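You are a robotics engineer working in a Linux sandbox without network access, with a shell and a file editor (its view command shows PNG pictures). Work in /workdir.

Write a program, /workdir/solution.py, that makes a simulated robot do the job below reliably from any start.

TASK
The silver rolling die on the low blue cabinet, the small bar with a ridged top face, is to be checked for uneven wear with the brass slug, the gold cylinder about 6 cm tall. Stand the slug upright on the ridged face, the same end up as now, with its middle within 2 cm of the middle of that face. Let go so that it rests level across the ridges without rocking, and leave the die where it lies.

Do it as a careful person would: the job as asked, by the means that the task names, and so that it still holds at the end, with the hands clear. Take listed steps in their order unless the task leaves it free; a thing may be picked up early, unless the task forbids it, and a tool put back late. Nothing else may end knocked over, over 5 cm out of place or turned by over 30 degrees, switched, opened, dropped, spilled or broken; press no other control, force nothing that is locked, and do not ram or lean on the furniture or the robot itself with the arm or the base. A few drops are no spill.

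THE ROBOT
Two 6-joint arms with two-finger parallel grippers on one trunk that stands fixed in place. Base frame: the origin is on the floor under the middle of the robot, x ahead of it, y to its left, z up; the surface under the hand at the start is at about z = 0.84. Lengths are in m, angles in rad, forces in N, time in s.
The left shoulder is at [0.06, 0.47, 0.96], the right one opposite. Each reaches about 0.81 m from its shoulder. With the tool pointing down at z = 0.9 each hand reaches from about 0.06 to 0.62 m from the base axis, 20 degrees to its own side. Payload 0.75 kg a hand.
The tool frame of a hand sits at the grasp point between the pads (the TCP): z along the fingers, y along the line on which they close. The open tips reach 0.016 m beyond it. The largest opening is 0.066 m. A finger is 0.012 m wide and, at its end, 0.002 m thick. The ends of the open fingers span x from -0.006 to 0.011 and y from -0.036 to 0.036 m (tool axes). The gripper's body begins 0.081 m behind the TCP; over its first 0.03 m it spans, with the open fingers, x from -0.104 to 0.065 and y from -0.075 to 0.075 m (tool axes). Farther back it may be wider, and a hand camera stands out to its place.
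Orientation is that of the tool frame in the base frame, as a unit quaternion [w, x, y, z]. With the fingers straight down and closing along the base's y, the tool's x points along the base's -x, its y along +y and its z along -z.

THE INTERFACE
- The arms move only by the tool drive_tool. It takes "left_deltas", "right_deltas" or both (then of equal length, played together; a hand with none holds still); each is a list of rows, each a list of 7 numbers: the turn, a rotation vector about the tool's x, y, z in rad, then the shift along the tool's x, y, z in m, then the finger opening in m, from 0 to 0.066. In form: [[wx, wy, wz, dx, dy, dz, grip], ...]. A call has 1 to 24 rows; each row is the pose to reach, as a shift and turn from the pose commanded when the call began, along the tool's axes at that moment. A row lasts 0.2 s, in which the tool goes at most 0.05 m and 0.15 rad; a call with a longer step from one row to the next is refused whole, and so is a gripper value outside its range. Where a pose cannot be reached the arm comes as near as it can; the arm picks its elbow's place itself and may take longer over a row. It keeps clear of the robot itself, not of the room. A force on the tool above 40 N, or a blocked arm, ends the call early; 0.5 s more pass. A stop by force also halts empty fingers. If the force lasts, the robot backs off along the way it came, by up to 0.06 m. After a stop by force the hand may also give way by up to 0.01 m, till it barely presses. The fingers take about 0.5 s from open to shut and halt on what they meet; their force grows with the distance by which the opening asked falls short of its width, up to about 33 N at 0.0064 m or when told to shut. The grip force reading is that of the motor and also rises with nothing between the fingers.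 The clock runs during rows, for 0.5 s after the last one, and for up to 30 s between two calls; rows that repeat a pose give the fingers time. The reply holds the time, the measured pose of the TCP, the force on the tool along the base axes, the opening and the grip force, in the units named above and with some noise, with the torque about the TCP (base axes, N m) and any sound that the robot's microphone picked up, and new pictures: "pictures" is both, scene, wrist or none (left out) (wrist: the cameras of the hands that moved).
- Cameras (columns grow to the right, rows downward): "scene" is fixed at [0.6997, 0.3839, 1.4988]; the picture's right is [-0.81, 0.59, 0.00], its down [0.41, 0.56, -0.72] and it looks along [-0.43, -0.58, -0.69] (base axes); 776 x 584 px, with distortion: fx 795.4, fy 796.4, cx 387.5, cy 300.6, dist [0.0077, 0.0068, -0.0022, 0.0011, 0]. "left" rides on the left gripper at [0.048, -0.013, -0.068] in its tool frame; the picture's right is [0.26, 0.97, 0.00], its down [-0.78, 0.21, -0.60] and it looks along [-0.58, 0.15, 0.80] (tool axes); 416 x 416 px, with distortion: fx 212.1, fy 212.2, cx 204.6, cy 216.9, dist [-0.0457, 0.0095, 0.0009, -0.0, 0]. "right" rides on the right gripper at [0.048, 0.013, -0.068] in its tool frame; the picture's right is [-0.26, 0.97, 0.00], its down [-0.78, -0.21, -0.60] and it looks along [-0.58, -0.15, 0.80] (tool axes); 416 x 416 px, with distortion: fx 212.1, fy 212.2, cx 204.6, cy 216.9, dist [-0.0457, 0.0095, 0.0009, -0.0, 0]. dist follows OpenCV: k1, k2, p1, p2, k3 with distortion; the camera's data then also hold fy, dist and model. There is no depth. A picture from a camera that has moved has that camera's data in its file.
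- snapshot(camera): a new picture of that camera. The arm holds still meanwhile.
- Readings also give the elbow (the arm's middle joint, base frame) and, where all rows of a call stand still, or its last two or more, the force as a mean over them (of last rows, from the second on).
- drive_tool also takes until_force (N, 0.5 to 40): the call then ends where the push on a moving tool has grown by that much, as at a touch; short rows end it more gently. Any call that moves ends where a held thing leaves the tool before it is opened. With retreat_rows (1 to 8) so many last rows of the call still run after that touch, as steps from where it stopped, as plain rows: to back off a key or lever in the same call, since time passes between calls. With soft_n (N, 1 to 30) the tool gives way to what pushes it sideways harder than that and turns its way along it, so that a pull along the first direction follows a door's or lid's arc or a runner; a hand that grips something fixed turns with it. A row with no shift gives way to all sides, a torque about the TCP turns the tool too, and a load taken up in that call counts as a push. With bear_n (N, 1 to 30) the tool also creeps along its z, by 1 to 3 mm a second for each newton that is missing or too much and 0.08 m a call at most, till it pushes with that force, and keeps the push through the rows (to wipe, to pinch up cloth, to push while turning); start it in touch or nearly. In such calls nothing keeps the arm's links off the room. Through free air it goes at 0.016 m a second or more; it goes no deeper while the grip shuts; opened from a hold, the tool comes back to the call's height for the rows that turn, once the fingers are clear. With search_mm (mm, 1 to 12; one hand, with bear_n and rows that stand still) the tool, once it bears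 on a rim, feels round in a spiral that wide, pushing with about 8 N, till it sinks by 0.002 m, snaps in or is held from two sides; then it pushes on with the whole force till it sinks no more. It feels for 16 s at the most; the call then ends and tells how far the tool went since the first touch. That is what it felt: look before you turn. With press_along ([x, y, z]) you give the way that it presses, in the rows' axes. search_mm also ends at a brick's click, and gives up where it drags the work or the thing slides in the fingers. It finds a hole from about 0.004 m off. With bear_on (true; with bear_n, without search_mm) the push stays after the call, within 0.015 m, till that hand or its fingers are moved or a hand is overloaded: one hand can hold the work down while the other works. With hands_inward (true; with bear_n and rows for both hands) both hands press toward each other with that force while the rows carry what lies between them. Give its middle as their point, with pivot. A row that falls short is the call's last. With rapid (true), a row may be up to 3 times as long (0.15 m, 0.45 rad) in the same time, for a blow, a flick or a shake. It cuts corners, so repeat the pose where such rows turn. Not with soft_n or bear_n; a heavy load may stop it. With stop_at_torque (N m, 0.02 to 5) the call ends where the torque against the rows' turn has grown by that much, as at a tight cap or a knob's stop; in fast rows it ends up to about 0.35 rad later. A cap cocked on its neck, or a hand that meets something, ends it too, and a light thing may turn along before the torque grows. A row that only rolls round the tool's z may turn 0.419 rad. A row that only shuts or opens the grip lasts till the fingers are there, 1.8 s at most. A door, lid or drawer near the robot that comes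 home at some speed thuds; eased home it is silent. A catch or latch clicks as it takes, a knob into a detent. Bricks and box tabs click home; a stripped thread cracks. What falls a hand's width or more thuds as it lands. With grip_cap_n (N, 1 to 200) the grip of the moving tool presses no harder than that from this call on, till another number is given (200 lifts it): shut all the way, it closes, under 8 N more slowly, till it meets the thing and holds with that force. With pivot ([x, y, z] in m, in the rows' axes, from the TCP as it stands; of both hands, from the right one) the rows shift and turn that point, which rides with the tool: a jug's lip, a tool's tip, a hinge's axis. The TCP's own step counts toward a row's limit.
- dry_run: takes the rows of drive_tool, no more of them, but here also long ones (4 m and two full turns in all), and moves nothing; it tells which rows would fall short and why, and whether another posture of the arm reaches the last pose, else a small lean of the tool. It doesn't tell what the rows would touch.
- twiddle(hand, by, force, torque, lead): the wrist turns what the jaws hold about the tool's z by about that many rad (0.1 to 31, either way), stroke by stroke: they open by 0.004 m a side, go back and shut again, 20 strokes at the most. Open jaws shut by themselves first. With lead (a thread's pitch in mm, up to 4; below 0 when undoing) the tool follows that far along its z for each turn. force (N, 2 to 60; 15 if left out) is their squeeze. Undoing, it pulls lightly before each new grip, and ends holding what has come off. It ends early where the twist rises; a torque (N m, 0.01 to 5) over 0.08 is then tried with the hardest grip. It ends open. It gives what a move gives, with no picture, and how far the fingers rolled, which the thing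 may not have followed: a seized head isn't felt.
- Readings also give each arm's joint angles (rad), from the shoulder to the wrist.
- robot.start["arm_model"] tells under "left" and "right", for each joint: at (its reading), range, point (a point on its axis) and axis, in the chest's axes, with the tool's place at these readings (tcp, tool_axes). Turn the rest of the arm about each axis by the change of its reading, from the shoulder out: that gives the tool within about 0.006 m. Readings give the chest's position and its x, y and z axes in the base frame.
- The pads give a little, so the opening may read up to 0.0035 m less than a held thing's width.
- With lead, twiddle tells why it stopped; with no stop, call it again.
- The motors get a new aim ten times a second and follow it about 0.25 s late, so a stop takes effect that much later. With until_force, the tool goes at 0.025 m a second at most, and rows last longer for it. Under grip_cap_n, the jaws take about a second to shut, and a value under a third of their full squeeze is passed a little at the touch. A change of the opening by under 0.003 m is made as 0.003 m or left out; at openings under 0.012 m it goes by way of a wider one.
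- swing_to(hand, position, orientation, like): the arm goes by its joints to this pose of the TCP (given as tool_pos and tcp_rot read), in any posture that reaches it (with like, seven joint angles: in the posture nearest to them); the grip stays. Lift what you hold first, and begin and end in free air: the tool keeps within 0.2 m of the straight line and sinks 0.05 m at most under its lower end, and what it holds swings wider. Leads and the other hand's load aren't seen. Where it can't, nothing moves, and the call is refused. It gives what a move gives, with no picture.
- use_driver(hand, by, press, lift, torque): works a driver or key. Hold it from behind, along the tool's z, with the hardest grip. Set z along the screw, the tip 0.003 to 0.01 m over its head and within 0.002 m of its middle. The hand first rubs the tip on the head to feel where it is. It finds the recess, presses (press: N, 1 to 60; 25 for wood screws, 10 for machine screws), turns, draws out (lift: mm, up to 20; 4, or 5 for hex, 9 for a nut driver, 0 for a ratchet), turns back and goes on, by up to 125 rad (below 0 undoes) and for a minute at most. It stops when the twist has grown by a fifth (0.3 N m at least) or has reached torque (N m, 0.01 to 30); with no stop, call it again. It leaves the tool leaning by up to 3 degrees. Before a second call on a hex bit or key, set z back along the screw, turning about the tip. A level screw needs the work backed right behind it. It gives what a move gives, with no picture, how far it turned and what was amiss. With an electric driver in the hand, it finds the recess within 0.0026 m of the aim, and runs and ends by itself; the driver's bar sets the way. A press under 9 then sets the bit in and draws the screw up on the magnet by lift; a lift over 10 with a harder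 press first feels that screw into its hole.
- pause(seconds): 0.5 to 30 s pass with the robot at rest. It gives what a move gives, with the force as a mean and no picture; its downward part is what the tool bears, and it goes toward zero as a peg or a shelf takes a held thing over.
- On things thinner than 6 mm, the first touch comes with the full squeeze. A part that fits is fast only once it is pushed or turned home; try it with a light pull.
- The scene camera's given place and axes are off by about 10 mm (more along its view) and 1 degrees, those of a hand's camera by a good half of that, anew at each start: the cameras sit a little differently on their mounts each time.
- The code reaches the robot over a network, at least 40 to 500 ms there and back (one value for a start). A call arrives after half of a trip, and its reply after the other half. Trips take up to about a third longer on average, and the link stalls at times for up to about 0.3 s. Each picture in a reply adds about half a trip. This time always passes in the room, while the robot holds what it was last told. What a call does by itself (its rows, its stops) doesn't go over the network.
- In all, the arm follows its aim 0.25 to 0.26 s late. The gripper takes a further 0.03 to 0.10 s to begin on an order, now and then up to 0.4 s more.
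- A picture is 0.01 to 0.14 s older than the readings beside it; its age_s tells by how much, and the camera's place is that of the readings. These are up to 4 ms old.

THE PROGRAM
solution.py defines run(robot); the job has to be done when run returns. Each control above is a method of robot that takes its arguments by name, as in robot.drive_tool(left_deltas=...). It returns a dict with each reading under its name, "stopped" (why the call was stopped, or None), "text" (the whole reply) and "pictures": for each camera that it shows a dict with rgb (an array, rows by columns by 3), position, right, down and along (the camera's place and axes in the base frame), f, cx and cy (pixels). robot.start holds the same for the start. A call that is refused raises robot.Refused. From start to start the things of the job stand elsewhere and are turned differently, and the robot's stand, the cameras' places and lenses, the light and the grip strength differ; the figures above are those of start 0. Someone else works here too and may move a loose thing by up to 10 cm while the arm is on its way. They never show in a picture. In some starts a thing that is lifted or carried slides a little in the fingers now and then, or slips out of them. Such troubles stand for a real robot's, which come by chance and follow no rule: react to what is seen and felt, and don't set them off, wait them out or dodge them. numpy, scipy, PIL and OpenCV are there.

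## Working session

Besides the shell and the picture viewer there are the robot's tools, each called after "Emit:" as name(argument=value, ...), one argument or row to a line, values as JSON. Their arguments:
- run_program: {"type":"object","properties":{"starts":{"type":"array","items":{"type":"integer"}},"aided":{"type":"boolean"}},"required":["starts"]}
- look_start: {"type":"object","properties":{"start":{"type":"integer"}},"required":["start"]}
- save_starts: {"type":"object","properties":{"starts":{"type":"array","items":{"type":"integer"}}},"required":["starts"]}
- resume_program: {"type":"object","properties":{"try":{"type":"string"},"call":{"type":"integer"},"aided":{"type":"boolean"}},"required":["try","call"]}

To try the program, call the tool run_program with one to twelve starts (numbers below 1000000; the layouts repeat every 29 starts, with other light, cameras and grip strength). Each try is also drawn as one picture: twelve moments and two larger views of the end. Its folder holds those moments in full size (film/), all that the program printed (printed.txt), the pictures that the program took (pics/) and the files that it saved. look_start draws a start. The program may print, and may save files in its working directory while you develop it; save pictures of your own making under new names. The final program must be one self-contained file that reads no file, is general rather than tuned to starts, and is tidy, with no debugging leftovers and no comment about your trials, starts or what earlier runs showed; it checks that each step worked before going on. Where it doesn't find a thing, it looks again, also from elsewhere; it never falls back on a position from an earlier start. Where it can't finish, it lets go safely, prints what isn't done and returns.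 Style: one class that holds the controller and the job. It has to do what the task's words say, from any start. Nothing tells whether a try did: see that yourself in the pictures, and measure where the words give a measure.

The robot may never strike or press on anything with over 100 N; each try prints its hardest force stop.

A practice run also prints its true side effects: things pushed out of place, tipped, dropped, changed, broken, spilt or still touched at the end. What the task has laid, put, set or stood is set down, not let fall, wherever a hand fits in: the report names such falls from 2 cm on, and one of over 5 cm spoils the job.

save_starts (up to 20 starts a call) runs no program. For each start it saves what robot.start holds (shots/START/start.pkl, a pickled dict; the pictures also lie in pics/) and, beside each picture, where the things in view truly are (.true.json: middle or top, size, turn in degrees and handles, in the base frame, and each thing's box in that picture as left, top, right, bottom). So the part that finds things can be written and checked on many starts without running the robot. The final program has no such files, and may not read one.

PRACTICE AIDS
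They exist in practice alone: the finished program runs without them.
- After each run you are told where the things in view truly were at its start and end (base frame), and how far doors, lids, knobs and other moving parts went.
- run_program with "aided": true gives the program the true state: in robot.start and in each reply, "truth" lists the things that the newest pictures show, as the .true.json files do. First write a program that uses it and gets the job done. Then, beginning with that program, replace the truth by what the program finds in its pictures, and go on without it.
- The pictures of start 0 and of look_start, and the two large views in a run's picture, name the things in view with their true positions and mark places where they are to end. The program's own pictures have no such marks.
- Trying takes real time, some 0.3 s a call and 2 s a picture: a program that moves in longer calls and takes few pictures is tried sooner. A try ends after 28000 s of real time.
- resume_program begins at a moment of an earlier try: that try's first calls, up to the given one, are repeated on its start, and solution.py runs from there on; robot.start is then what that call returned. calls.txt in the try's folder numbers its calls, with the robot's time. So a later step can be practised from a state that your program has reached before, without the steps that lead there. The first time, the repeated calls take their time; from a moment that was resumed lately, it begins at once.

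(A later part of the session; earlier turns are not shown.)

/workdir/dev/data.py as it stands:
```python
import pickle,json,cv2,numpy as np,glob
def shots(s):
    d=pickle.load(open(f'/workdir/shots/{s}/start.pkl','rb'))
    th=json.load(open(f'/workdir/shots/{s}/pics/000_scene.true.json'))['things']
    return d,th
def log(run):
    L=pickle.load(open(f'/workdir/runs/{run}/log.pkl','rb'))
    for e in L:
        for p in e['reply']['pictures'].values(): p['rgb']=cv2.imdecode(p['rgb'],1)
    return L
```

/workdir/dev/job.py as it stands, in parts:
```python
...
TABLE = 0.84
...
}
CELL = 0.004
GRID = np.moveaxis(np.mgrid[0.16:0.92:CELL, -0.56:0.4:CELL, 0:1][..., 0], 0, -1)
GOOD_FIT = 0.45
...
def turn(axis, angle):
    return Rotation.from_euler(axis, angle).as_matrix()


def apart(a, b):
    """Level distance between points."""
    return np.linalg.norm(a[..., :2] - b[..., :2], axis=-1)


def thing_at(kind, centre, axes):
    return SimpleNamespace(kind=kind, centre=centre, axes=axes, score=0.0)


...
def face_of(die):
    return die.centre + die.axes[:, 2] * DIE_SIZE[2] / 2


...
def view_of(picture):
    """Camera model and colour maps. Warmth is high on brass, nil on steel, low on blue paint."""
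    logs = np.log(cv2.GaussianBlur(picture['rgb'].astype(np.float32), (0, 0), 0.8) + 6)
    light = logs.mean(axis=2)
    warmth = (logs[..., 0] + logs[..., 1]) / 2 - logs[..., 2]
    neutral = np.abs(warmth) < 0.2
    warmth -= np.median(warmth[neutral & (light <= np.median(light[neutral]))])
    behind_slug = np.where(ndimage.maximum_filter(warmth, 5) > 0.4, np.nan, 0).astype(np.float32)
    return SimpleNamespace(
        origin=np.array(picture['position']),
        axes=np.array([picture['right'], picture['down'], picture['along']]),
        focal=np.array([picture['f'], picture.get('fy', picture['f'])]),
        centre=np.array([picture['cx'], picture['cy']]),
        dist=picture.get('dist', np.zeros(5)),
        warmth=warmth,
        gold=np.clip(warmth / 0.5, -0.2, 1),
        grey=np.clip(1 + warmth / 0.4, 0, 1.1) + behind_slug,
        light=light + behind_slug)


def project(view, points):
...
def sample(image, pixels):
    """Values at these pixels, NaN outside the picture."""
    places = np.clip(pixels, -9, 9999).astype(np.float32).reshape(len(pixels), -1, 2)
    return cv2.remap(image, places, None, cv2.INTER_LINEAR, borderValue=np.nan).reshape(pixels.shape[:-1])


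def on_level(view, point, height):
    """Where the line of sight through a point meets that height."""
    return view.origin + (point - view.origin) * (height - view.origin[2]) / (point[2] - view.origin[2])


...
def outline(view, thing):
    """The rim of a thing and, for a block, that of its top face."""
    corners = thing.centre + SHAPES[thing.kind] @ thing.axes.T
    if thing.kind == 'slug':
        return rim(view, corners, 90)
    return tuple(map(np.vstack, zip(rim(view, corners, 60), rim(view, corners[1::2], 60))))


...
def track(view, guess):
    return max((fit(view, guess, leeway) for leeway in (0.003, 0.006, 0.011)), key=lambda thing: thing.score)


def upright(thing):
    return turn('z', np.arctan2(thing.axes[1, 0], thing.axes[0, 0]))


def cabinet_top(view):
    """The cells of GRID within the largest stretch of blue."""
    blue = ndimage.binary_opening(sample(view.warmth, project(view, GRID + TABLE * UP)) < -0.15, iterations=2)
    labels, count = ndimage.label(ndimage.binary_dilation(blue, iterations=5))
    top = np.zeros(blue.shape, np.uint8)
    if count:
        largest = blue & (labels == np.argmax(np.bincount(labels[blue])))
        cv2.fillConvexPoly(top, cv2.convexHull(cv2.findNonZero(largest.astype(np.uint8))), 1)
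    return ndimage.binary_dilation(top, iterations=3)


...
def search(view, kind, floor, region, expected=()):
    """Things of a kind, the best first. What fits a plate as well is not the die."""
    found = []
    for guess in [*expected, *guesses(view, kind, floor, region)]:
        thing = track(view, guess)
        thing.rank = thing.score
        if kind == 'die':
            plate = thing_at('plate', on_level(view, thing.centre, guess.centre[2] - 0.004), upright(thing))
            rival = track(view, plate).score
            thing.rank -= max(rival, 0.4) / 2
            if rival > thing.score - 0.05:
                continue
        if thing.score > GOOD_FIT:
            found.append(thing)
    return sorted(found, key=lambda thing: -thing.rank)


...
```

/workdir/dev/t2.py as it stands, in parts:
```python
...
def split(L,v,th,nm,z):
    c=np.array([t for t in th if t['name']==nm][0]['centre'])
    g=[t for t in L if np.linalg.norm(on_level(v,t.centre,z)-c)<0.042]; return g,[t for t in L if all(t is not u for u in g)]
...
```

View /workdir/dev/s.png

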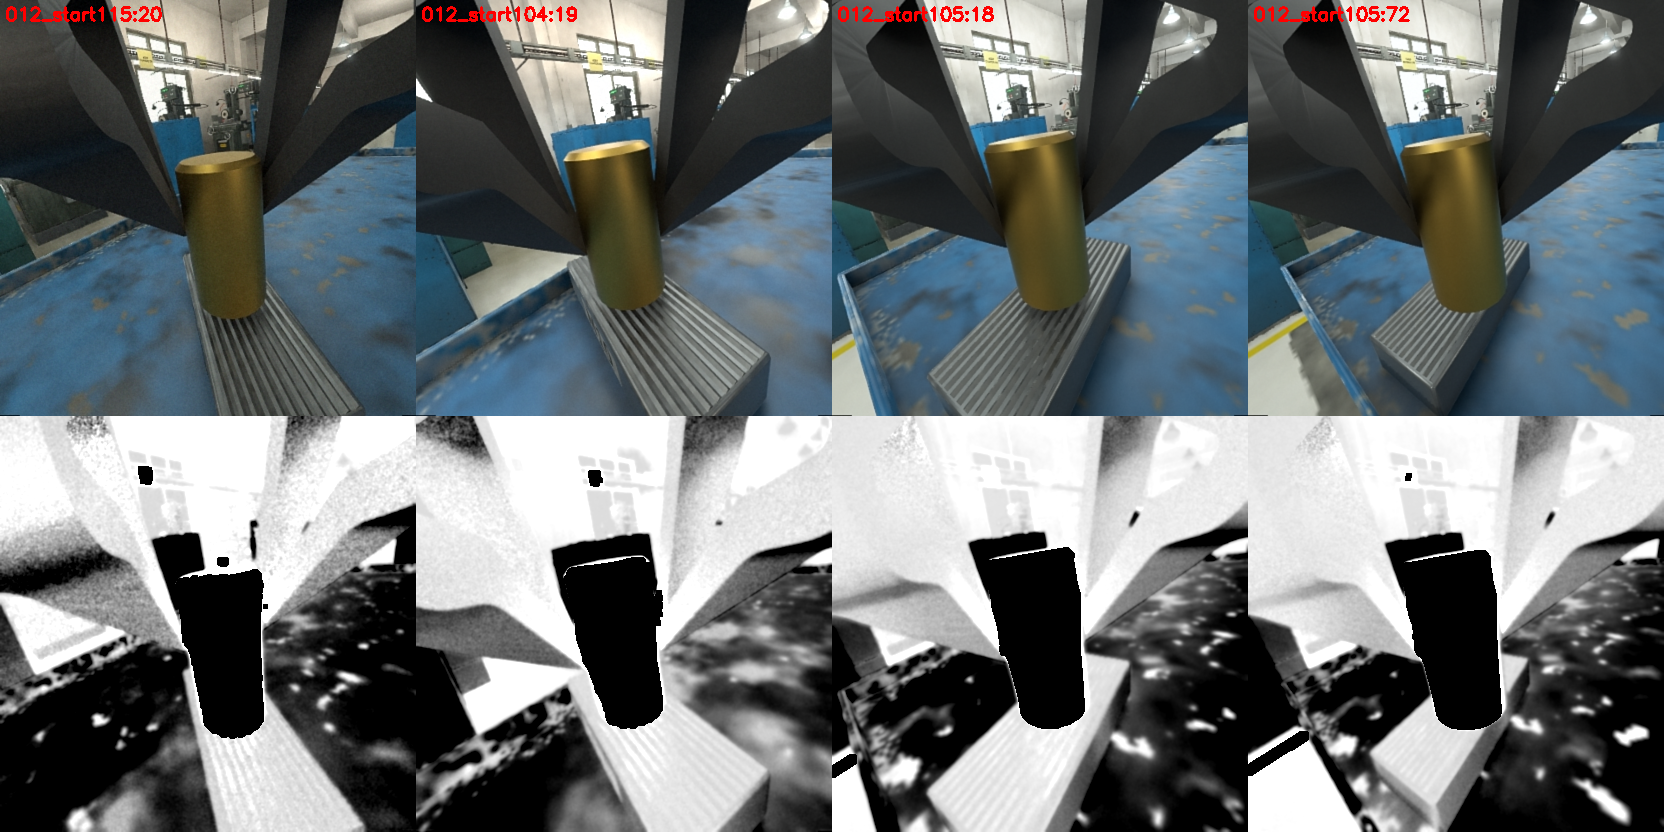

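```bash
cd /workdir; cat > dev/t9.py <<'E'
import sys,cv2,numpy as np,re
sys.path.insert(0,'/workdir/dev')
from data import *
from job import *
ims=[]
def draw(im,v,t,col):
    for q in project(v,outline(v,t)[0]): cv2.circle(im,tuple(np.round(q).astype(int)),1,col,-1)
for a in sys.argv[1:]:
    run,n=a.split(':'); L=log(run); e=L[int(n)]
    txt=open(f'runs/{run}/out.txt').read().split('#%s '%n)[0]
    m=re.findall(r'saw die \[(.*?)\].*?yaw (\S+)',txt)[-1]
    g=thing_at('die',np.array(m[0].split(),float)/1e3,turn('z',np.radians(float(m[1]))))
    for c,p in e['reply']['pictures'].items():
        v=view_of(p); im=p['rgb'][...,::-1].copy()
        t=track(v,g); pl=track(v,thing_at('plate', on_level(v, t.centre, g.centre[2] - 0.004), upright(t)))
        print(a,g.centre,t.centre.round(3),'%.2f %.2f'%(t.score,pl.score),pl.centre.round(3))
        draw(im,v,t,(0,0,255)); draw(im,v,pl,(0,255,0)); ims.append(im[::-1,::-1])
cv2.imwrite('/workdir/dev/s.png',np.hstack(ims))
E
python dev/t9.py 012_start115:20 012_start104:19 012_start105:18 012_start105:72
```

```text
012_start115:20 [ 0.417 -0.085  0.855] [ 0.418 -0.084  0.855] 0.79 0.78 [ 0.437 -0.077  0.82 ]
012_start104:19 [0.385 0.021 0.846] [0.384 0.02  0.847] 0.70 0.67 [0.4   0.033 0.82 ]
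012_start105:18 [ 0.346 -0.065  0.854] [ 0.346 -0.066  0.854] 0.66 0.65 [ 0.352 -0.043  0.825]
012_start105:72 [ 0.347 -0.065  0.851] [ 0.346 -0.065  0.854] 0.65 0.60 [ 0.357 -0.043  0.827]
```

View /workdir/dev/s.png

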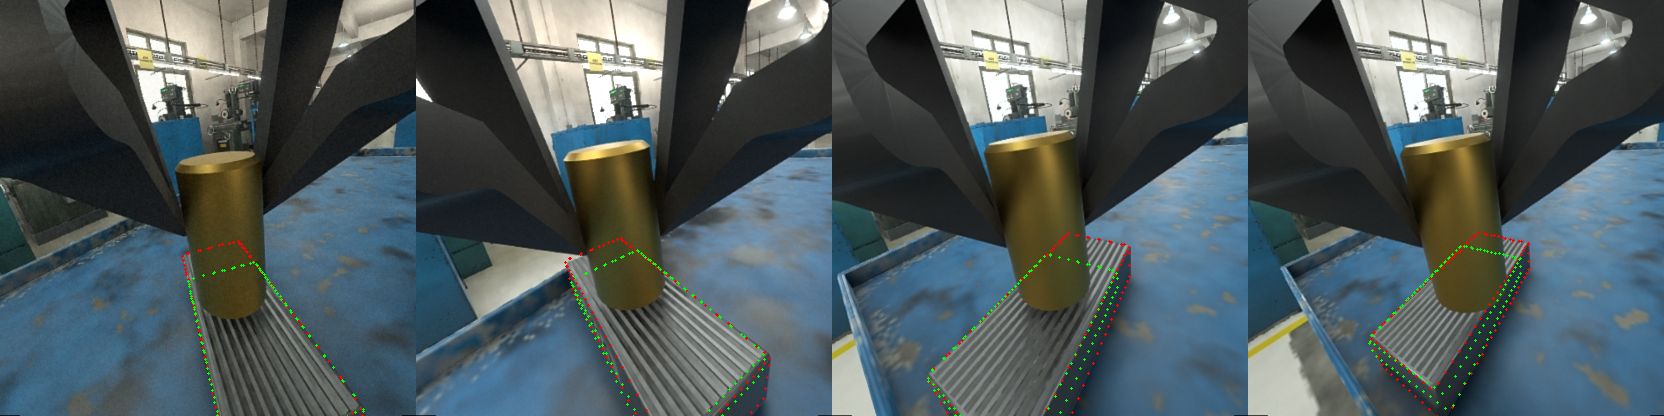

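```bash
cd /workdir; cat > dev/t10.py <<'E'
# gather wrist pictures with fitted die and plates-as-die
import sys,cv2,numpy as np,re,os,pickle
sys.path.insert(0,'/workdir/dev')
from data import *
from job import *
out=[]
for run in sorted(os.listdir('runs')):
    if run[:3] not in ('009','010','011','012') or not os.path.exists(f'runs/{run}/log.pkl'): continue
    L=log(run); n=0
    for i,e in enumerate(L[:45]):
        for c,p in e['reply']['pictures'].items():
            if c=='scene' or i==0: continue
            out.append(dict(run=run,i=i,tag=e['tag'],p=p,truth=e['reply'].get('truth',[])))
print(len(out)); print(out[0]['truth'])
pickle.dump(out,open('dev/wrist2.pkl','wb'))
E
python dev/t10.py; ls -la dev
```

```text
307
[{'name': 'brass slug', 'centre': [0.58, 0.033, 0.87], 'size': [0.03, 0.029, 0.06], 'yaw': 121.0, 'tilt': 0, 'foot_top_z': [0.84, 0.9]}, {'name': 'rolling die', 'centre': [0.406, -0.091, 0.851], 'size': [0.1, 0.04, 0.022], 'yaw': -80.0, 'tilt': 0, 'foot_top_z': [0.84, 0.862]}, {'name': 'M10 screw blank', 'centre': [0.385, -0.433, 0.868], 'size': [0.016, 0.016, 0.05], 'yaw': -90.0, 'tilt': 0, 'foot_top_z': [0.843, 0.893]}, {'name': 'M10 screw blank', 'centre': [0.385, -0.377, 0.868], 'size': [0.016, 0.016, 0.05], 'yaw': -90.0, 'tilt': 0, 'foot_top_z': [0.843, 0.893]}, {'name': 'M10 screw blank', 'centre': [0.46, -0.433, 0.868], 'size': [0.016, 0.016, 0.05], 'yaw': -90.0, 'tilt': 0, 'foot_top_z': [0.843, 0.893]}, {'name': 'parts bin', 'centre': [0.46, -0.405, 0.877], 'size': [0.13, 0.26, 0.075], 'yaw': -90.0, 'tilt': 0, 'foot_top_z': [0.84, 0.915]}, {'name': 'M10 screw blank', 'centre': [0.46, -0.377, 0.868], 'size': [0.016, 0.016, 0.05], 'yaw': -90.0, 'tilt': 0, 'foot_top_z': [0.843, 0.893]}, {'name': 'steel plate', 'centre': [0.487, -0.173, 0.847],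 'size': [0.11, 0.06, 0.014], 'yaw': -84.0, 'tilt': 0, 'foot_top_z': [0.84, 0.854]}, {'name': 'M10 screw blank', 'centre': [0.535, -0.433, 0.868], 'size': [0.016, 0.016, 0.05], 'yaw': -90.0, 'tilt': 0, 'foot_top_z': [0.843, 0.893]}, {'name': 'M10 screw blank', 'centre': [0.535, -0.377, 0.868], 'size': [0.016, 0.016, 0.05], 'yaw': -90.0, 'tilt': 0, 'foot_top_z': [0.843, 0.893]}, {'name': 'steel plate', 'centre': [0.326, -0.175, 0.847], 'size': [0.11, 0.06, 0.014], 'yaw': -86.0, 'tilt': 0, 'foot_top_z': [0.84, 0.854]}]
total 355552
drwxr-xr-x 2 agent agent      4096 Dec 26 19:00 .
drwxr-xr-x 7 agent agent      4096 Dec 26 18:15 ..
-rw-r--r-- 1 agent agent      6812 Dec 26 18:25 aided1.py
-rw-r--r-- 1 agent agent      7462 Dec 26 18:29 aided2.py
-rw-r--r-- 1 agent agent      7472 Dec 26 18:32 aided3.py
-rw-r--r-- 1 agent agent   1807823 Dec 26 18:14 c.png
-rw-r--r-- 1 agent agent       862 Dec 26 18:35 chroma.py
-rw-r--r-- 1 agent agent      1039 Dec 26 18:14 crops.py
-rw-r--r-- 1 agent agent       401 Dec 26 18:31 data.py
-rw-r--r-- 1 agent agent     31029 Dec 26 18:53 job.py
-rw-r--r-- 1 agent agent      1467 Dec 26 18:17 kin.py
-rw-r--r-- 1 agent agent      2757 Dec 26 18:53 logwrap.py
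-rw-r--r-- 1 agent agent       598 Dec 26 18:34 multi.py
-rw-r--r-- 1 agent agent      1096 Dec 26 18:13 ov.py
-rw-r--r-- 1 agent agent   3398587 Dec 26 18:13 ov0.png
-rw-r--r-- 1 agent agent   3276874 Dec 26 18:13 ov12.png
-rw-r--r-- 1 agent agent   3310139 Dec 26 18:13 ov24.png
-rw-r--r-- 1 agent agent   1060390 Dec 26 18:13 ov36.png
-rw-r--r-- 1 agent agent       534 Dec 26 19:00 pic.py
-rw-r--r-- 1 agent agent   1026842 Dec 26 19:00 s.png
-rw-r--r-- 1 agent agent      9040 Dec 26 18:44 see.py
-rw-r--r-- 1 agent agent       589 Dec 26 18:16 sheet.py
-rw-r--r-- 1 agent agent       967 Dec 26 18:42 show.py
-rw-r--r-- 1 agent agent      1175 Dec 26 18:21 sysid.py
-rw-r--r-- 1 agent agent       806 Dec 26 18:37 t1.py
-rw-r--r-- 1 agent agent       644 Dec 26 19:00 t10.py
-rw-r--r-- 1 agent agent      1027 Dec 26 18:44 t2.py
-rw-r--r-- 1 agent agent      1561 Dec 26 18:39 t3.py
-rw-r--r-- 1 agent agent       704 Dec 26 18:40 t4.py
-rw-r--r-- 1 agent agent       543 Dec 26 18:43 t5.py
-rw-r--r-- 1 agent agent       747 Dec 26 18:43 t6.py
-rw-r--r-- 1 agent agent      1231 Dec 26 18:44 t7.py
-rw-r--r-- 1 agent agent      1928 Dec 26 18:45 t8.py
-rw-r--r-- 1 agent agent       939 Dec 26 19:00 t9.py
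-rw-r--r-- 1 agent agent 190062861 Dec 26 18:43 wrist.pkl
-rw-r--r-- 1 agent agent 159961000 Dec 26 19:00 wrist2.pkl
```

```bash
cd /workdir; cat > dev/t11.py <<'E'
import sys,cv2,numpy as np,pickle
sys.path.insert(0,'/workdir/dev')
from job import *
import warnings; warnings.simplefilter('ignore')
W=pickle.load(open('dev/wrist2.pkl','rb'))
res=[]
for k,w in enumerate(W):
    v=view_of(w['p'])
    for t in w['truth']:
        if t['name'] not in ('rolling die','steel plate'): continue
        g=thing_at('die',np.array(t['centre'][:2]+[0.851]),turn('z',np.radians(t['yaw'])))
        px=project(v,g.centre)
        if not (0<px[0]<416 and 0<px[1]<416): continue
        d=track(v,g)
        if d.score<0.4: continue
        pl=track(v,thing_at('plate', on_level(v, d.centre, g.centre[2] - 0.004), upright(d)))
        res.append(dict(k=k,name=t['name'],d=d,pl=pl,true=g))
pickle.dump(res,open('dev/fits.pkl','wb'))
print(len(res))
E
time python dev/t11.py
cat > dev/t12.py <<'E'
import sys,cv2,numpy as np,pickle
sys.path.insert(0,'/workdir/dev')
from job import *
W=pickle.load(open('dev/wrist2.pkl','rb')); R=pickle.load(open('dev/fits.pkl','rb'))
FACE=np.moveaxis(np.mgrid[-0.045:0.0451:0.001,-0.02:0.0201:0.0005,0:1][...,0],0,-1)
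rng=np.random.default_rng(0); rows=[]
for name in ('rolling die','steel plate'):
    rr=[r for r in R if r['name']==name]; rr=[rr[i] for i in rng.permutation(len(rr))[:48]]
    rr.sort(key=lambda r:np.linalg.norm(r['d'].centre-W[r['k']]['p']['position']))
    ims=[]
    for r in rr:
        p=W[r['k']]['p']; v=view_of(p); d=r['d']
        px=project(v,face_of(d)+FACE@d.axes.T).astype(np.float32)
        im=cv2.remap(p['rgb'][...,::-1].copy(),px,None,cv2.INTER_LINEAR); im=cv2.resize(im,(120,135))
        cv2.putText(im,'%.0f'%(100*np.linalg.norm(d.centre-v.origin)),(2,12),0,0.4,(0,0,255),1); ims.append(im)
    rows+= [np.hstack(ims[i:i+12]) for i in range(0,48,12)]
cv2.imwrite('dev/s.png',np.vstack(rows))
E
python dev/t12.py
```

```text
314
real	0m23.005s
user	0m22.976s
sys	0m0.121s
```

View /workdir/dev/s.png

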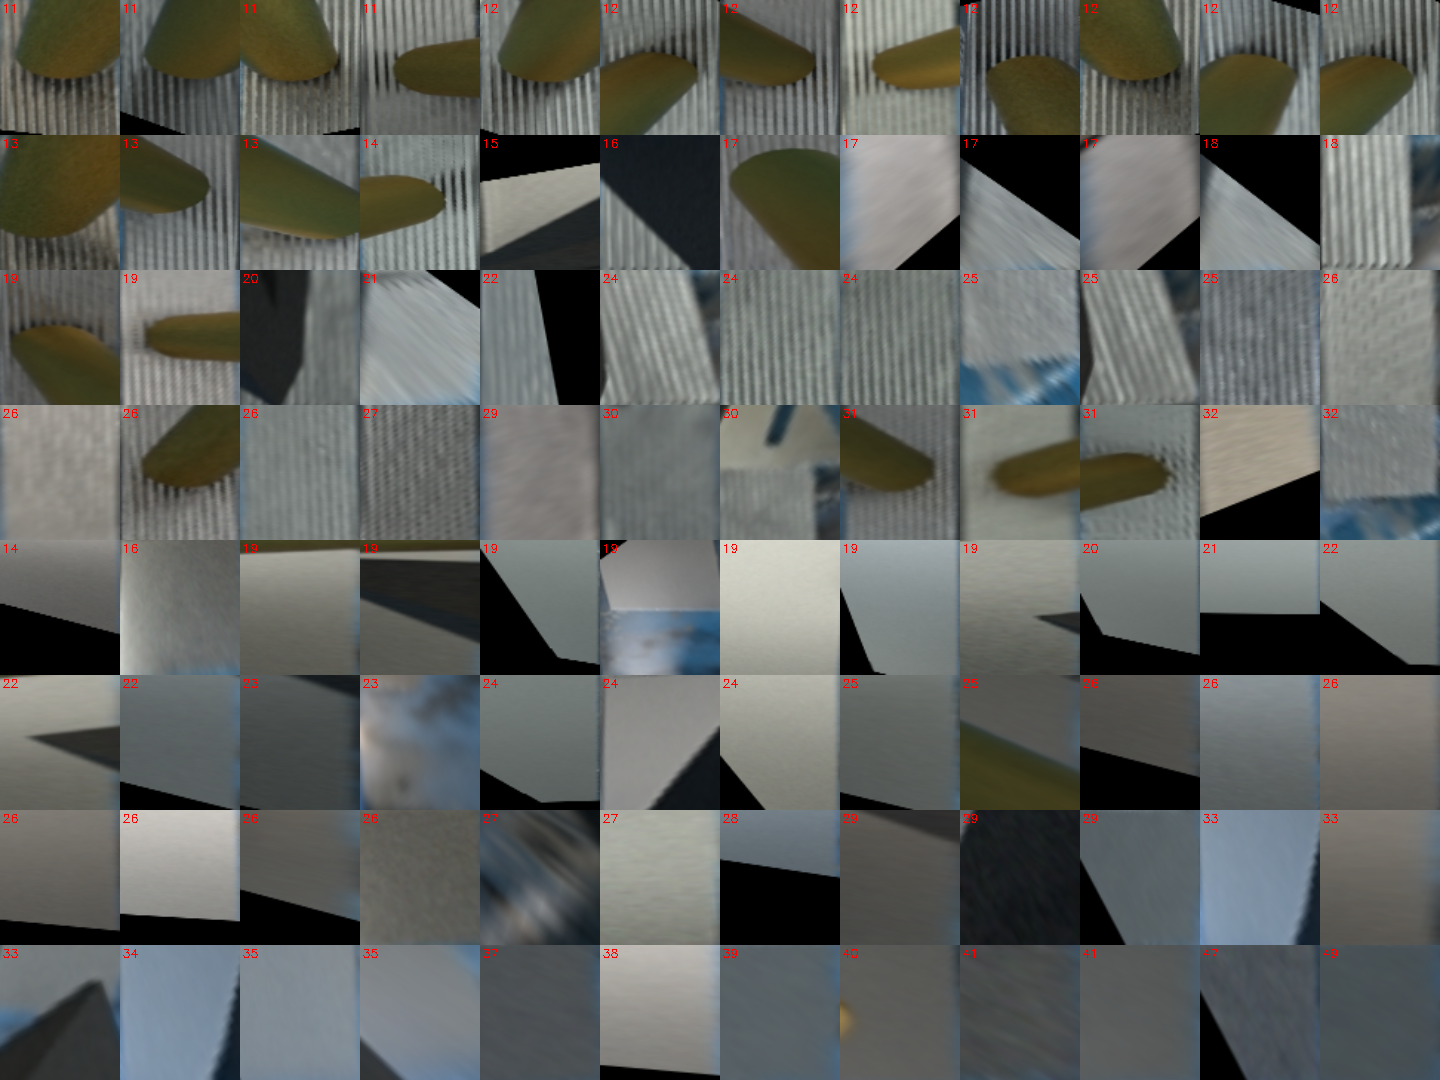

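```bash
cd /workdir; cat > dev/t13.py <<'E'
import sys,cv2,numpy as np,pickle
sys.path.insert(0,'/workdir/dev')
from job import *
import warnings; warnings.simplefilter('ignore')
W=pickle.load(open('dev/wrist2.pkl','rb')); R=pickle.load(open('dev/fits.pkl','rb'))
FACE=np.moveaxis(np.mgrid[-0.042:0.042:0.002,-0.016:0.016:0.0008,0:1][...,0],0,-1)
def ridges(view,die):
    light=sample(view.light,project(view,face_of(die)+FACE@die.axes.T))
    ripple=(2*light[:,2:-2]-light[:,:-4]-light[:,4:]).reshape(7,6,-1)
    crest=ripple.mean(axis=1); ok=np.isfinite(crest)
    if not ok.any(): return 0,0
    return np.median(np.abs(crest[ok])), np.median(np.abs(crest[ok])-ripple.std(axis=1)[ok])
out={}
for r in R:
    v=view_of(W[r['k']]['p']); d=r['d']; dist=np.linalg.norm(d.centre-v.origin)
    tag=W[r['k']]['tag']
    out.setdefault((r['name'],tag if 'die' in r['name'] else ''),[]).append((dist,*ridges(v,d),d.score,r['pl'].score))
for k,a in out.items():
    a=np.array(a); print(k,len(a)); print(np.percentile(a,[0,5,25,50,75,95,100],axis=0).T.round(3))
E
python dev/t13.py
```

```text
('rolling die', 'before') 12
[[ 0.157  0.158  0.169  0.172  0.174  0.178  0.179]
 [ 0.     0.003  0.019  0.032  0.09   0.255  0.342]
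 [-0.286 -0.142 -0.005  0.004  0.05   0.186  0.243]
 [ 0.543  0.586  0.686  0.739  0.782  0.854  0.859]
 [ 0.434  0.434  0.448  0.485  0.548  0.631  0.637]]
('rolling die', 'over') 12
[[0.124 0.126 0.128 0.133 0.135 0.141 0.141]
 [0.051 0.08  0.205 0.253 0.295 0.509 0.663]
 [0.027 0.049 0.118 0.184 0.246 0.435 0.588]
 [0.676 0.685 0.734 0.788 0.927 0.952 0.956]
 [0.425 0.457 0.565 0.64  0.728 0.781 0.805]]
('rolling die', 'low') 12
[[0.118 0.119 0.12  0.123 0.124 0.13  0.131]
 [0.122 0.123 0.164 0.252 0.313 0.556 0.827]
 [0.063 0.069 0.121 0.17  0.235 0.465 0.734]
 [0.697 0.698 0.738 0.801 0.93  0.959 0.96 ]
 [0.43  0.439 0.59  0.622 0.75  0.77  0.775]]
('rolling die', 'touch') 12
[[0.112 0.113 0.114 0.117 0.119 0.125 0.126]
 [0.077 0.097 0.159 0.254 0.289 0.561 0.753]
 [0.04  0.054 0.098 0.166 0.198 0.454 0.689]
 [0.671 0.679 0.739 0.784 0.92  0.956 0.956]
 [0.431 0.498 0.577 0.624 0.751 0.774 0.786]]
('rolling die', 'open') 12
[[0.112 0.113 0.114 0.117 0.119 0.124 0.127]
 [0.104 0.117 0.139 0.207 0.281 0.533 0.837]
 [0.048 0.063 0.084 0.129 0.192 0.463 0.775]
 [0.678 0.687 0.754 0.783 0.919 0.955 0.958]
 [0.443 0.45  0.586 0.628 0.747 0.773 0.788]]
('steel plate', '') 123
[[ 0.14   0.169  0.229  0.28   0.371  0.473  0.569]
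 [ 0.     0.001  0.001  0.002  0.003  0.014  0.042]
 [-0.014 -0.007 -0.003 -0.001 -0.001  0.001  0.028]
 [ 0.405  0.467  0.568  0.658  0.711  0.764  0.785]
 [ 0.     0.414  0.702  0.843  0.94   0.984  0.997]]
('rolling die', 'back') 12
[[0.185 0.185 0.187 0.189 0.192 0.197 0.2  ]
 [0.022 0.025 0.068 0.093 0.144 0.283 0.383]
 [0.007 0.01  0.04  0.061 0.093 0.222 0.294]
 [0.751 0.804 0.851 0.873 0.924 0.953 0.958]
 [0.495 0.511 0.611 0.642 0.687 0.757 0.758]]
('rolling die', 'away') 12
[[ 0.3    0.3    0.303  0.305  0.306  0.311  0.314]
 [ 0.003  0.003  0.004  0.014  0.022  0.048  0.073]
 [-0.004 -0.002 -0.001  0.001  0.006  0.02   0.034]
 [ 0.816  0.837  0.87   0.888  0.909  0.953  0.956]
 [ 0.552  0.578  0.608  0.667  0.716  0.736  0.748]]
('rolling die', 'high') 6
[[ 0.249  0.251  0.262  0.286  0.295  0.32   0.327]
 [ 0.001  0.002  0.008  0.021  0.074  0.172  0.198]
 [-0.001 -0.001  0.002  0.01   0.053  0.138  0.161]
 [ 0.582  0.66   0.902  0.927  0.962  0.99   0.996]
 [ 0.     0.153  0.631  0.693  0.742  0.809  0.826]]
('rolling die', 'near') 3
[[ 0.191  0.194  0.204  0.218  0.239  0.257  0.261]
 [ 0.004  0.01   0.036  0.069  0.075  0.08   0.082]
 [-0.005 -0.001  0.017  0.038  0.049  0.058  0.06 ]
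 [ 0.637  0.647  0.685  0.734  0.796  0.845  0.858]
 [ 0.458  0.464  0.485  0.511  0.566  0.61   0.621]]
('rolling die', 'at') 1
[[ 0.148  0.148  0.148  0.148  0.148  0.148  0.148]
 [ 0.005  0.005  0.005  0.005  0.005  0.005  0.005]
 [-0.011 -0.011 -0.011 -0.011 -0.011 -0.011 -0.011]
 [ 0.545  0.545  0.545  0.545  0.545  0.545  0.545]
 [ 0.436  0.436  0.436  0.436  0.436  0.436  0.436]]
('rolling die', 'shut') 1
[[ 0.143  0.143  0.143  0.143  0.143  0.143  0.143]
 [ 0.004  0.004  0.004  0.004  0.004  0.004  0.004]
 [-0.008 -0.008 -0.008 -0.008 -0.008 -0.008 -0.008]
 [ 0.702  0.702  0.702  0.702  0.702  0.702  0.702]
 [ 0.542  0.542  0.542  0.542  0.542  0.542  0.542]]
('rolling die', 'lift') 2
[[0.171 0.173 0.181 0.19  0.199 0.207 0.209]
 [0.02  0.028 0.058 0.096 0.133 0.163 0.171]
 [0.008 0.014 0.039 0.07  0.101 0.125 0.131]
 [0.764 0.77  0.792 0.819 0.846 0.868 0.874]
 [0.616 0.621 0.642 0.669 0.695 0.716 0.721]]
('rolling die', 'inspect') 21
[[ 0.231  0.233  0.244  0.257  0.261  0.27   0.27 ]
 [ 0.004  0.007  0.011  0.014  0.021  0.082  0.102]
 [-0.007 -0.003 -0.001  0.003  0.01   0.063  0.074]
 [ 0.856  0.864  0.935  0.977  0.993  0.997  1.   ]
 [ 0.646  0.671  0.692  0.721  0.746  0.778  0.791]]
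('rolling die', 'pick.inspect') 14
[[ 0.204  0.214  0.236  0.288  0.304  0.321  0.322]
 [ 0.002  0.004  0.009  0.021  0.102  0.194  0.238]
 [-0.006 -0.004 -0.     0.005  0.073  0.15   0.196]
 [ 0.604  0.609  0.649  0.827  0.894  0.975  0.976]
 [ 0.491  0.495  0.544  0.632  0.744  0.807  0.814]]
('rolling die', 'centre_over_die.g.watch_slug') 4
[[0.102 0.104 0.111 0.123 0.133 0.137 0.138]
 [0.029 0.034 0.057 0.09  0.174 0.32  0.356]
 [0.007 0.011 0.025 0.05  0.11  0.207 0.231]
 [0.816 0.822 0.845 0.862 0.872 0.874 0.875]
 [0.458 0.471 0.522 0.544 0.554 0.575 0.58 ]]
('rolling die', 'check') 9
[[0.258 0.258 0.261 0.263 0.264 0.268 0.269]
 [0.013 0.014 0.021 0.023 0.031 0.055 0.07 ]
 [0.    0.    0.004 0.006 0.011 0.027 0.037]
 [0.853 0.856 0.876 0.894 0.917 0.949 0.95 ]
 [0.53  0.543 0.572 0.616 0.662 0.673 0.675]]
('rolling die', 'pick') 14
[[ 0.155  0.165  0.175  0.188  0.206  0.242  0.25 ]
 [ 0.004  0.004  0.006  0.041  0.096  0.16   0.184]
 [-0.019 -0.017 -0.005 -0.001  0.049  0.112  0.148]
 [ 0.408  0.429  0.534  0.618  0.751  0.895  0.933]
 [ 0.     0.211  0.413  0.491  0.531  0.608  0.632]]
('rolling die', 'pick.g.watch_slug') 2
[[ 0.173  0.173  0.173  0.174  0.174  0.174  0.174]
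 [ 0.004  0.004  0.005  0.006  0.007  0.008  0.008]
 [-0.029 -0.027 -0.023 -0.016 -0.01  -0.005 -0.004]
 [ 0.463  0.479  0.544  0.626  0.708  0.773  0.789]
 [ 0.265  0.286  0.369  0.472  0.576  0.659  0.679]]
('rolling die', 'lift.draw_in.g.watch_slug') 1
[[ 0.212  0.212  0.212  0.212  0.212  0.212  0.212]
 [ 0.006  0.006  0.006  0.006  0.006  0.006  0.006]
 [-0.018 -0.018 -0.018 -0.018 -0.018 -0.018 -0.018]
 [ 0.678  0.678  0.678  0.678  0.678  0.678  0.678]
 [ 0.416  0.416  0.416  0.416  0.416  0.416  0.416]]
('rolling die', 'lift.g.watch_slug') 2
[[ 0.191  0.194  0.205  0.219  0.232  0.243  0.246]
 [ 0.007  0.007  0.009  0.01   0.012  0.014  0.014]
 [-0.012 -0.011 -0.01  -0.008 -0.007 -0.005 -0.005]
 [ 0.562  0.572  0.61   0.658  0.706  0.744  0.754]
 [ 0.551  0.555  0.572  0.594  0.616  0.633  0.637]]
('rolling die', 'lift.watch_slug') 3
[[0.174 0.177 0.188 0.202 0.214 0.223 0.225]
 [0.045 0.053 0.083 0.12  0.182 0.232 0.245]
 [0.004 0.013 0.046 0.088 0.146 0.193 0.205]
 [0.658 0.658 0.659 0.66  0.821 0.95  0.983]
 [0.571 0.573 0.58  0.589 0.627 0.657 0.665]]
('rolling die', 'centre_over_die.watch_slug') 23
[[ 0.105  0.106  0.112  0.128  0.135  0.139  0.144]
 [ 0.013  0.053  0.125  0.288  0.37   0.53   0.589]
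 [-0.002  0.007  0.074  0.184  0.278  0.355  0.415]
 [ 0.45   0.662  0.751  0.809  0.859  0.916  0.92 ]
 [ 0.499  0.533  0.552  0.58   0.628  0.744  0.783]]
('rolling die', 'pick.watch_slug') 1
[[ 0.158  0.158  0.158  0.158  0.158  0.158  0.158]
 [ 0.032  0.032  0.032  0.032  0.032  0.032  0.032]
 [-0.002 -0.002 -0.002 -0.002 -0.002 -0.002 -0.002]
 [ 0.648  0.648  0.648  0.648  0.648  0.648  0.648]
 [ 0.548  0.548  0.548  0.548  0.548  0.548  0.548]]
```

```bash
cd /workdir; cat > dev/t14.py <<'E'
import sys,cv2,numpy as np,pickle
sys.path.insert(0,'/workdir/dev')
from job import *
import warnings; warnings.simplefilter('ignore')
W=pickle.load(open('dev/wrist2.pkl','rb')); R=pickle.load(open('dev/fits.pkl','rb'))
FACE=np.moveaxis(np.mgrid[-0.042:0.042:0.002,-0.016:0.016:0.0008,0:1][...,0],0,-1)
def ridges(view,die):
    light=sample(view.light,project(view,face_of(die)+FACE@die.axes.T))
    ripple=(2*light[:,2:-2]-light[:,:-4]-light[:,4:]).reshape(7,6,-1)
    crest=ripple.mean(axis=1); ok=np.isfinite(crest)
    return np.median(np.abs(crest[ok])) if ok.any() else 0
A=[];B=[]
for r in R:
    v=view_of(W[r['k']]['p']); d=r['d']; tag=W[r['k']]['tag']; r['rg']=ridges(v,d)
    if 'die' in r['name'] and ('centre_over' in tag or tag=='over'): A.append(r)
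    if 'plate' in r['name']: B.append(r)
A.sort(key=lambda r:r['rg']); B.sort(key=lambda r:-r['rg']); ims=[]
for r in A[:4]+B[:8]:
    p=W[r['k']]['p']; v=view_of(p); im=p['rgb'][...,::-1].copy()
    for q in project(v,outline(v,r['d'])[0]): cv2.circle(im,tuple(np.round(q).astype(int)),1,(0,0,255),-1)
    im=im[::-1,::-1].copy(); cv2.putText(im,'%s %.3f s%.2f/%.2f'%(W[r['k']]['run'][4:],r['rg'],r['d'].score,r['pl'].score),(5,20),0,0.6,(0,255,0),2); ims.append(im)
cv2.imwrite('dev/s.png',np.vstack([np.hstack(ims[i:i+4]) for i in (0,4,8)]))
E
python dev/t14.py
```

```text
(no output)
```

View /workdir/dev/s.png

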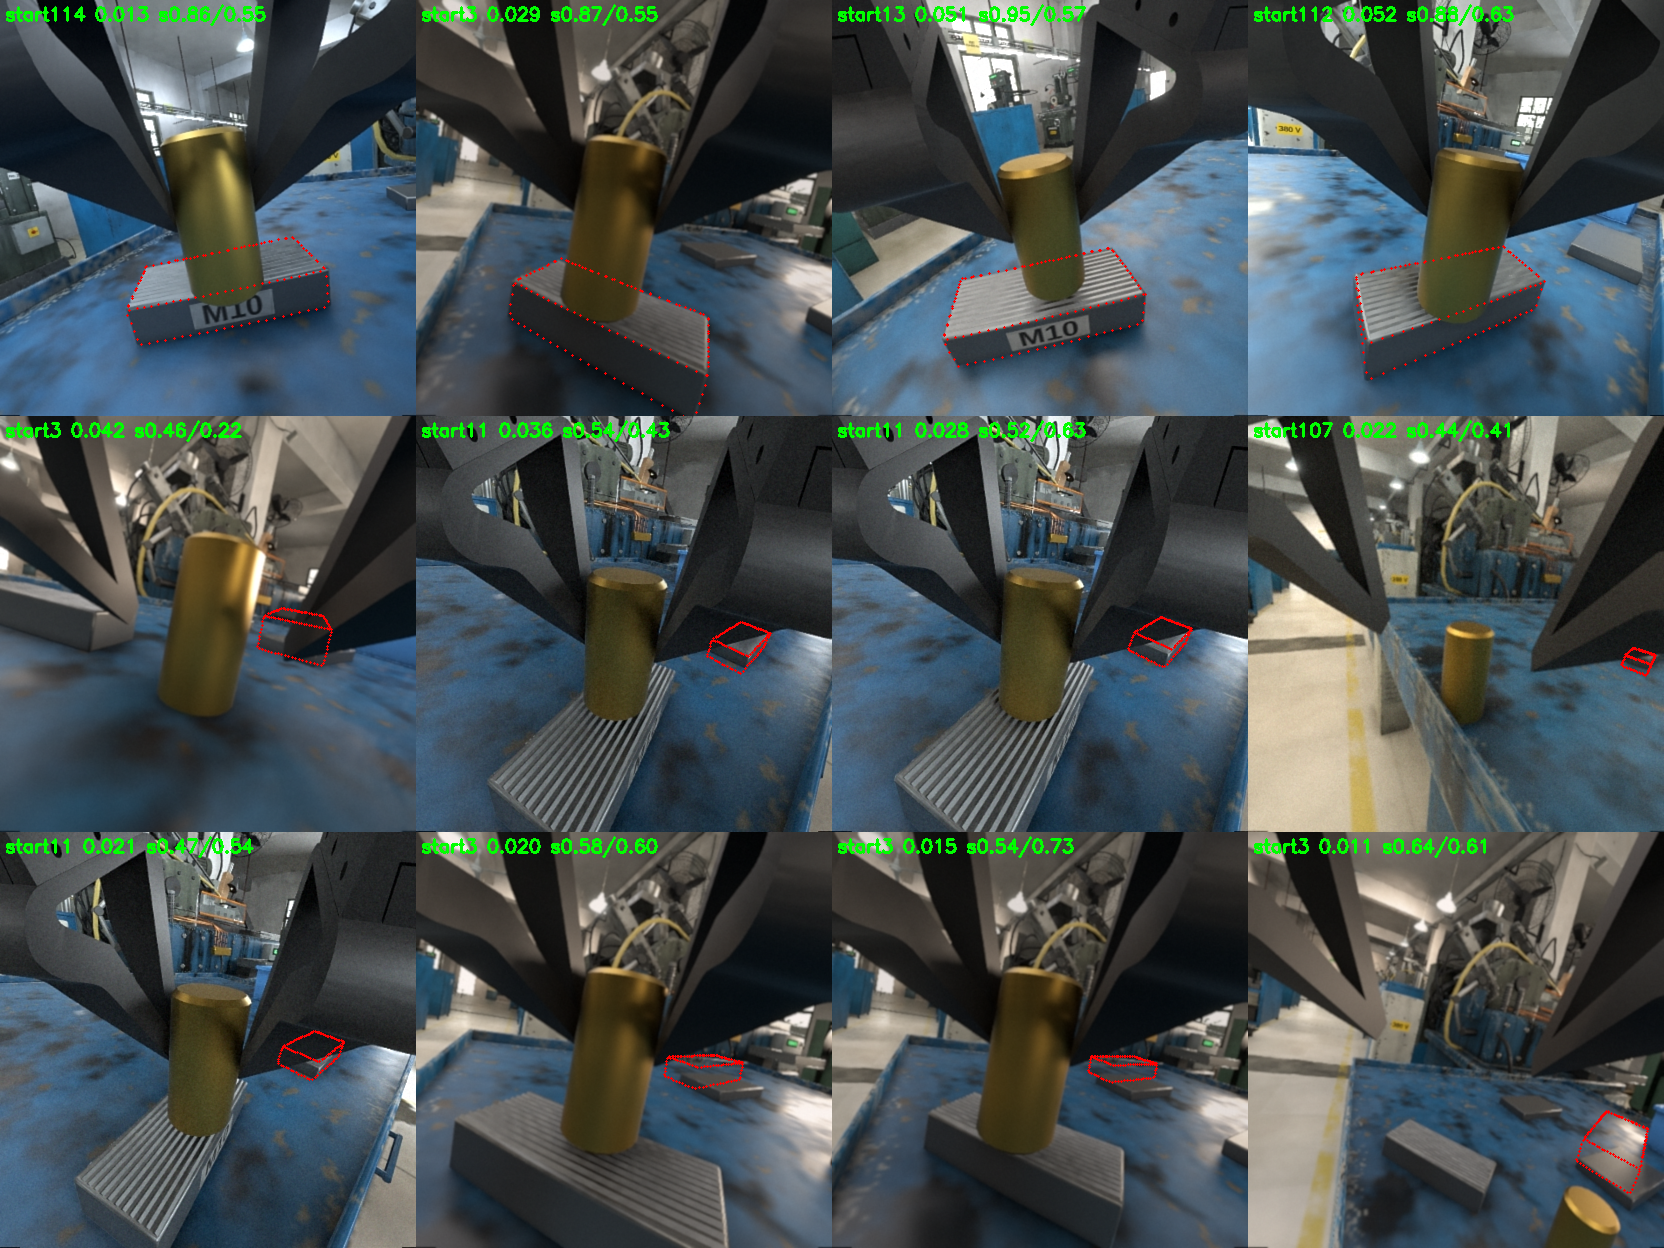

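```bash
cd /workdir; rm dev/wrist.pkl dev/ov*.png dev/c.png; cp dev/job.py dev/job_v1.py; python - <<'E'
s=open('dev/job.py').read()
def rep(a,b):
    global s
    assert s.count(a)==1,(s.count(a),a); s=s.replace(a,b)
rep("""CELL = 0.004
""","""FACE = np.moveaxis(np.mgrid[-0.042:0.042:42j, -0.016:0.016:41j, 0:1][..., 0], 0, -1)
CELL = 0.004
""")
rep('''def cabinet_top(view):''','''def ridged(view, die):
    """Whether fine stripes run along the top face. From afar or from the side they may not show."""
    light = sample(view.light, project(view, face_of(die) + FACE @ die.axes.T))
    ripple = (2 * light[:, 2:-2] - light[:, :-4] - light[:, 4:]).reshape(7, 6, -1).mean(axis=1)
    return np.mean(np.abs(ripple) > 0.05) > max(0.1, np.isfinite(ripple).mean() / 2)


def cabinet_top(view):''')
rep('''    """Things of a kind, the best first. What fits a plate as well is not the die."""''','''    """Things of a kind, the best first. What shows no ridges and fits a plate as well is not the die."""''')
rep("""            rival = track(view, plate).score
""","""            rival = 0 if ridged(view, thing) else track(view, plate).score
""")
open('dev/job.py','w').write(s)
E
cat > dev/t15.py <<'E'
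import sys,cv2,numpy as np,pickle
sys.path.insert(0,'/workdir/dev')
from job import *
from data import *
for s in range(40):
    d,th=shots(s); v=view_of(d['pictures']['scene']); top=cabinet_top(v)
    o=[]
    for kind,name in (('slug','brass slug'),('die','rolling die')):
        c=np.array([t for t in th if t['name']==name][0]['centre'])
        f=search(v,kind,TABLE,top)
        o.append(' '.join('%s%.2f%s'%('' if apart(on_level(v,t.centre,c[2]),c)<0.045 else 'X',t.rank,'R' if kind=='die' and ridged(v,t) else '') for t in f))
    print(s,' | '.join(o))
E
time python dev/t15.py
```

```text
0 0.94 | 0.70 X0.36
1 0.96 | 0.74R
2 1.00 | 0.73R X0.27
3 0.96 | 0.79R X0.31
4 0.97 | 0.76R X0.31 X0.27 X0.25
5 0.98 | 0.64
6 0.97 | 0.65
7 0.94 | 0.74 X0.31
8 0.96 | 0.64 X0.29 X0.28
9 0.95 | 0.68 X0.48 X0.40 X0.38 X0.33
10 0.96 | 0.70 X0.47 X0.41 X0.37 X0.26
11 1.00 1.00 | 0.57 X0.36 X0.32
12 0.76 | 0.74R X0.32
13 0.74 | 0.69 X0.42 X0.41 X0.37 X0.35
14 0.91 | 0.67 X0.33 X0.32 X0.26
15 0.94 | 0.57 X0.38 X0.33 X0.29
16 0.99 | 0.75R
17 0.97 | 0.59 X0.26
18 1.00 | 0.80R X0.38 X0.25
19 0.94 | 0.72 X0.37 X0.32 X0.32
20 0.98 | 0.59
21 0.77 | 0.75R X0.27
22 0.99 | 0.72R X0.25
23 0.99 0.55 | 0.77R X0.29
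24 0.83 | 0.62
25 0.95 | 0.63 X0.42 X0.39 X0.37
26 0.89 | 0.69R
27 0.97 | 0.79R X0.30
28 0.91 | 0.74R X0.29
29 0.95 | 0.65 X0.38 X0.35 X0.27
30 1.00 | 0.63
31 0.91 | 0.71R X0.37 X0.26
32 0.61 | 0.67R X0.50 X0.45 X0.43 X0.40
33 0.99 | 0.59
34 0.98 | 0.80R X0.39 X0.37
35 1.00 | 0.67 X0.39
36 0.98 | 0.76R X0.40 X0.36 X0.29 X0.26
37 0.95 | 0.51
38 0.94 0.94 | 0.72
39 0.88 | 0.68 X0.49 X0.45 X0.42
real	0m22.885s
user	0m22.868s
sys	0m0.111s
```

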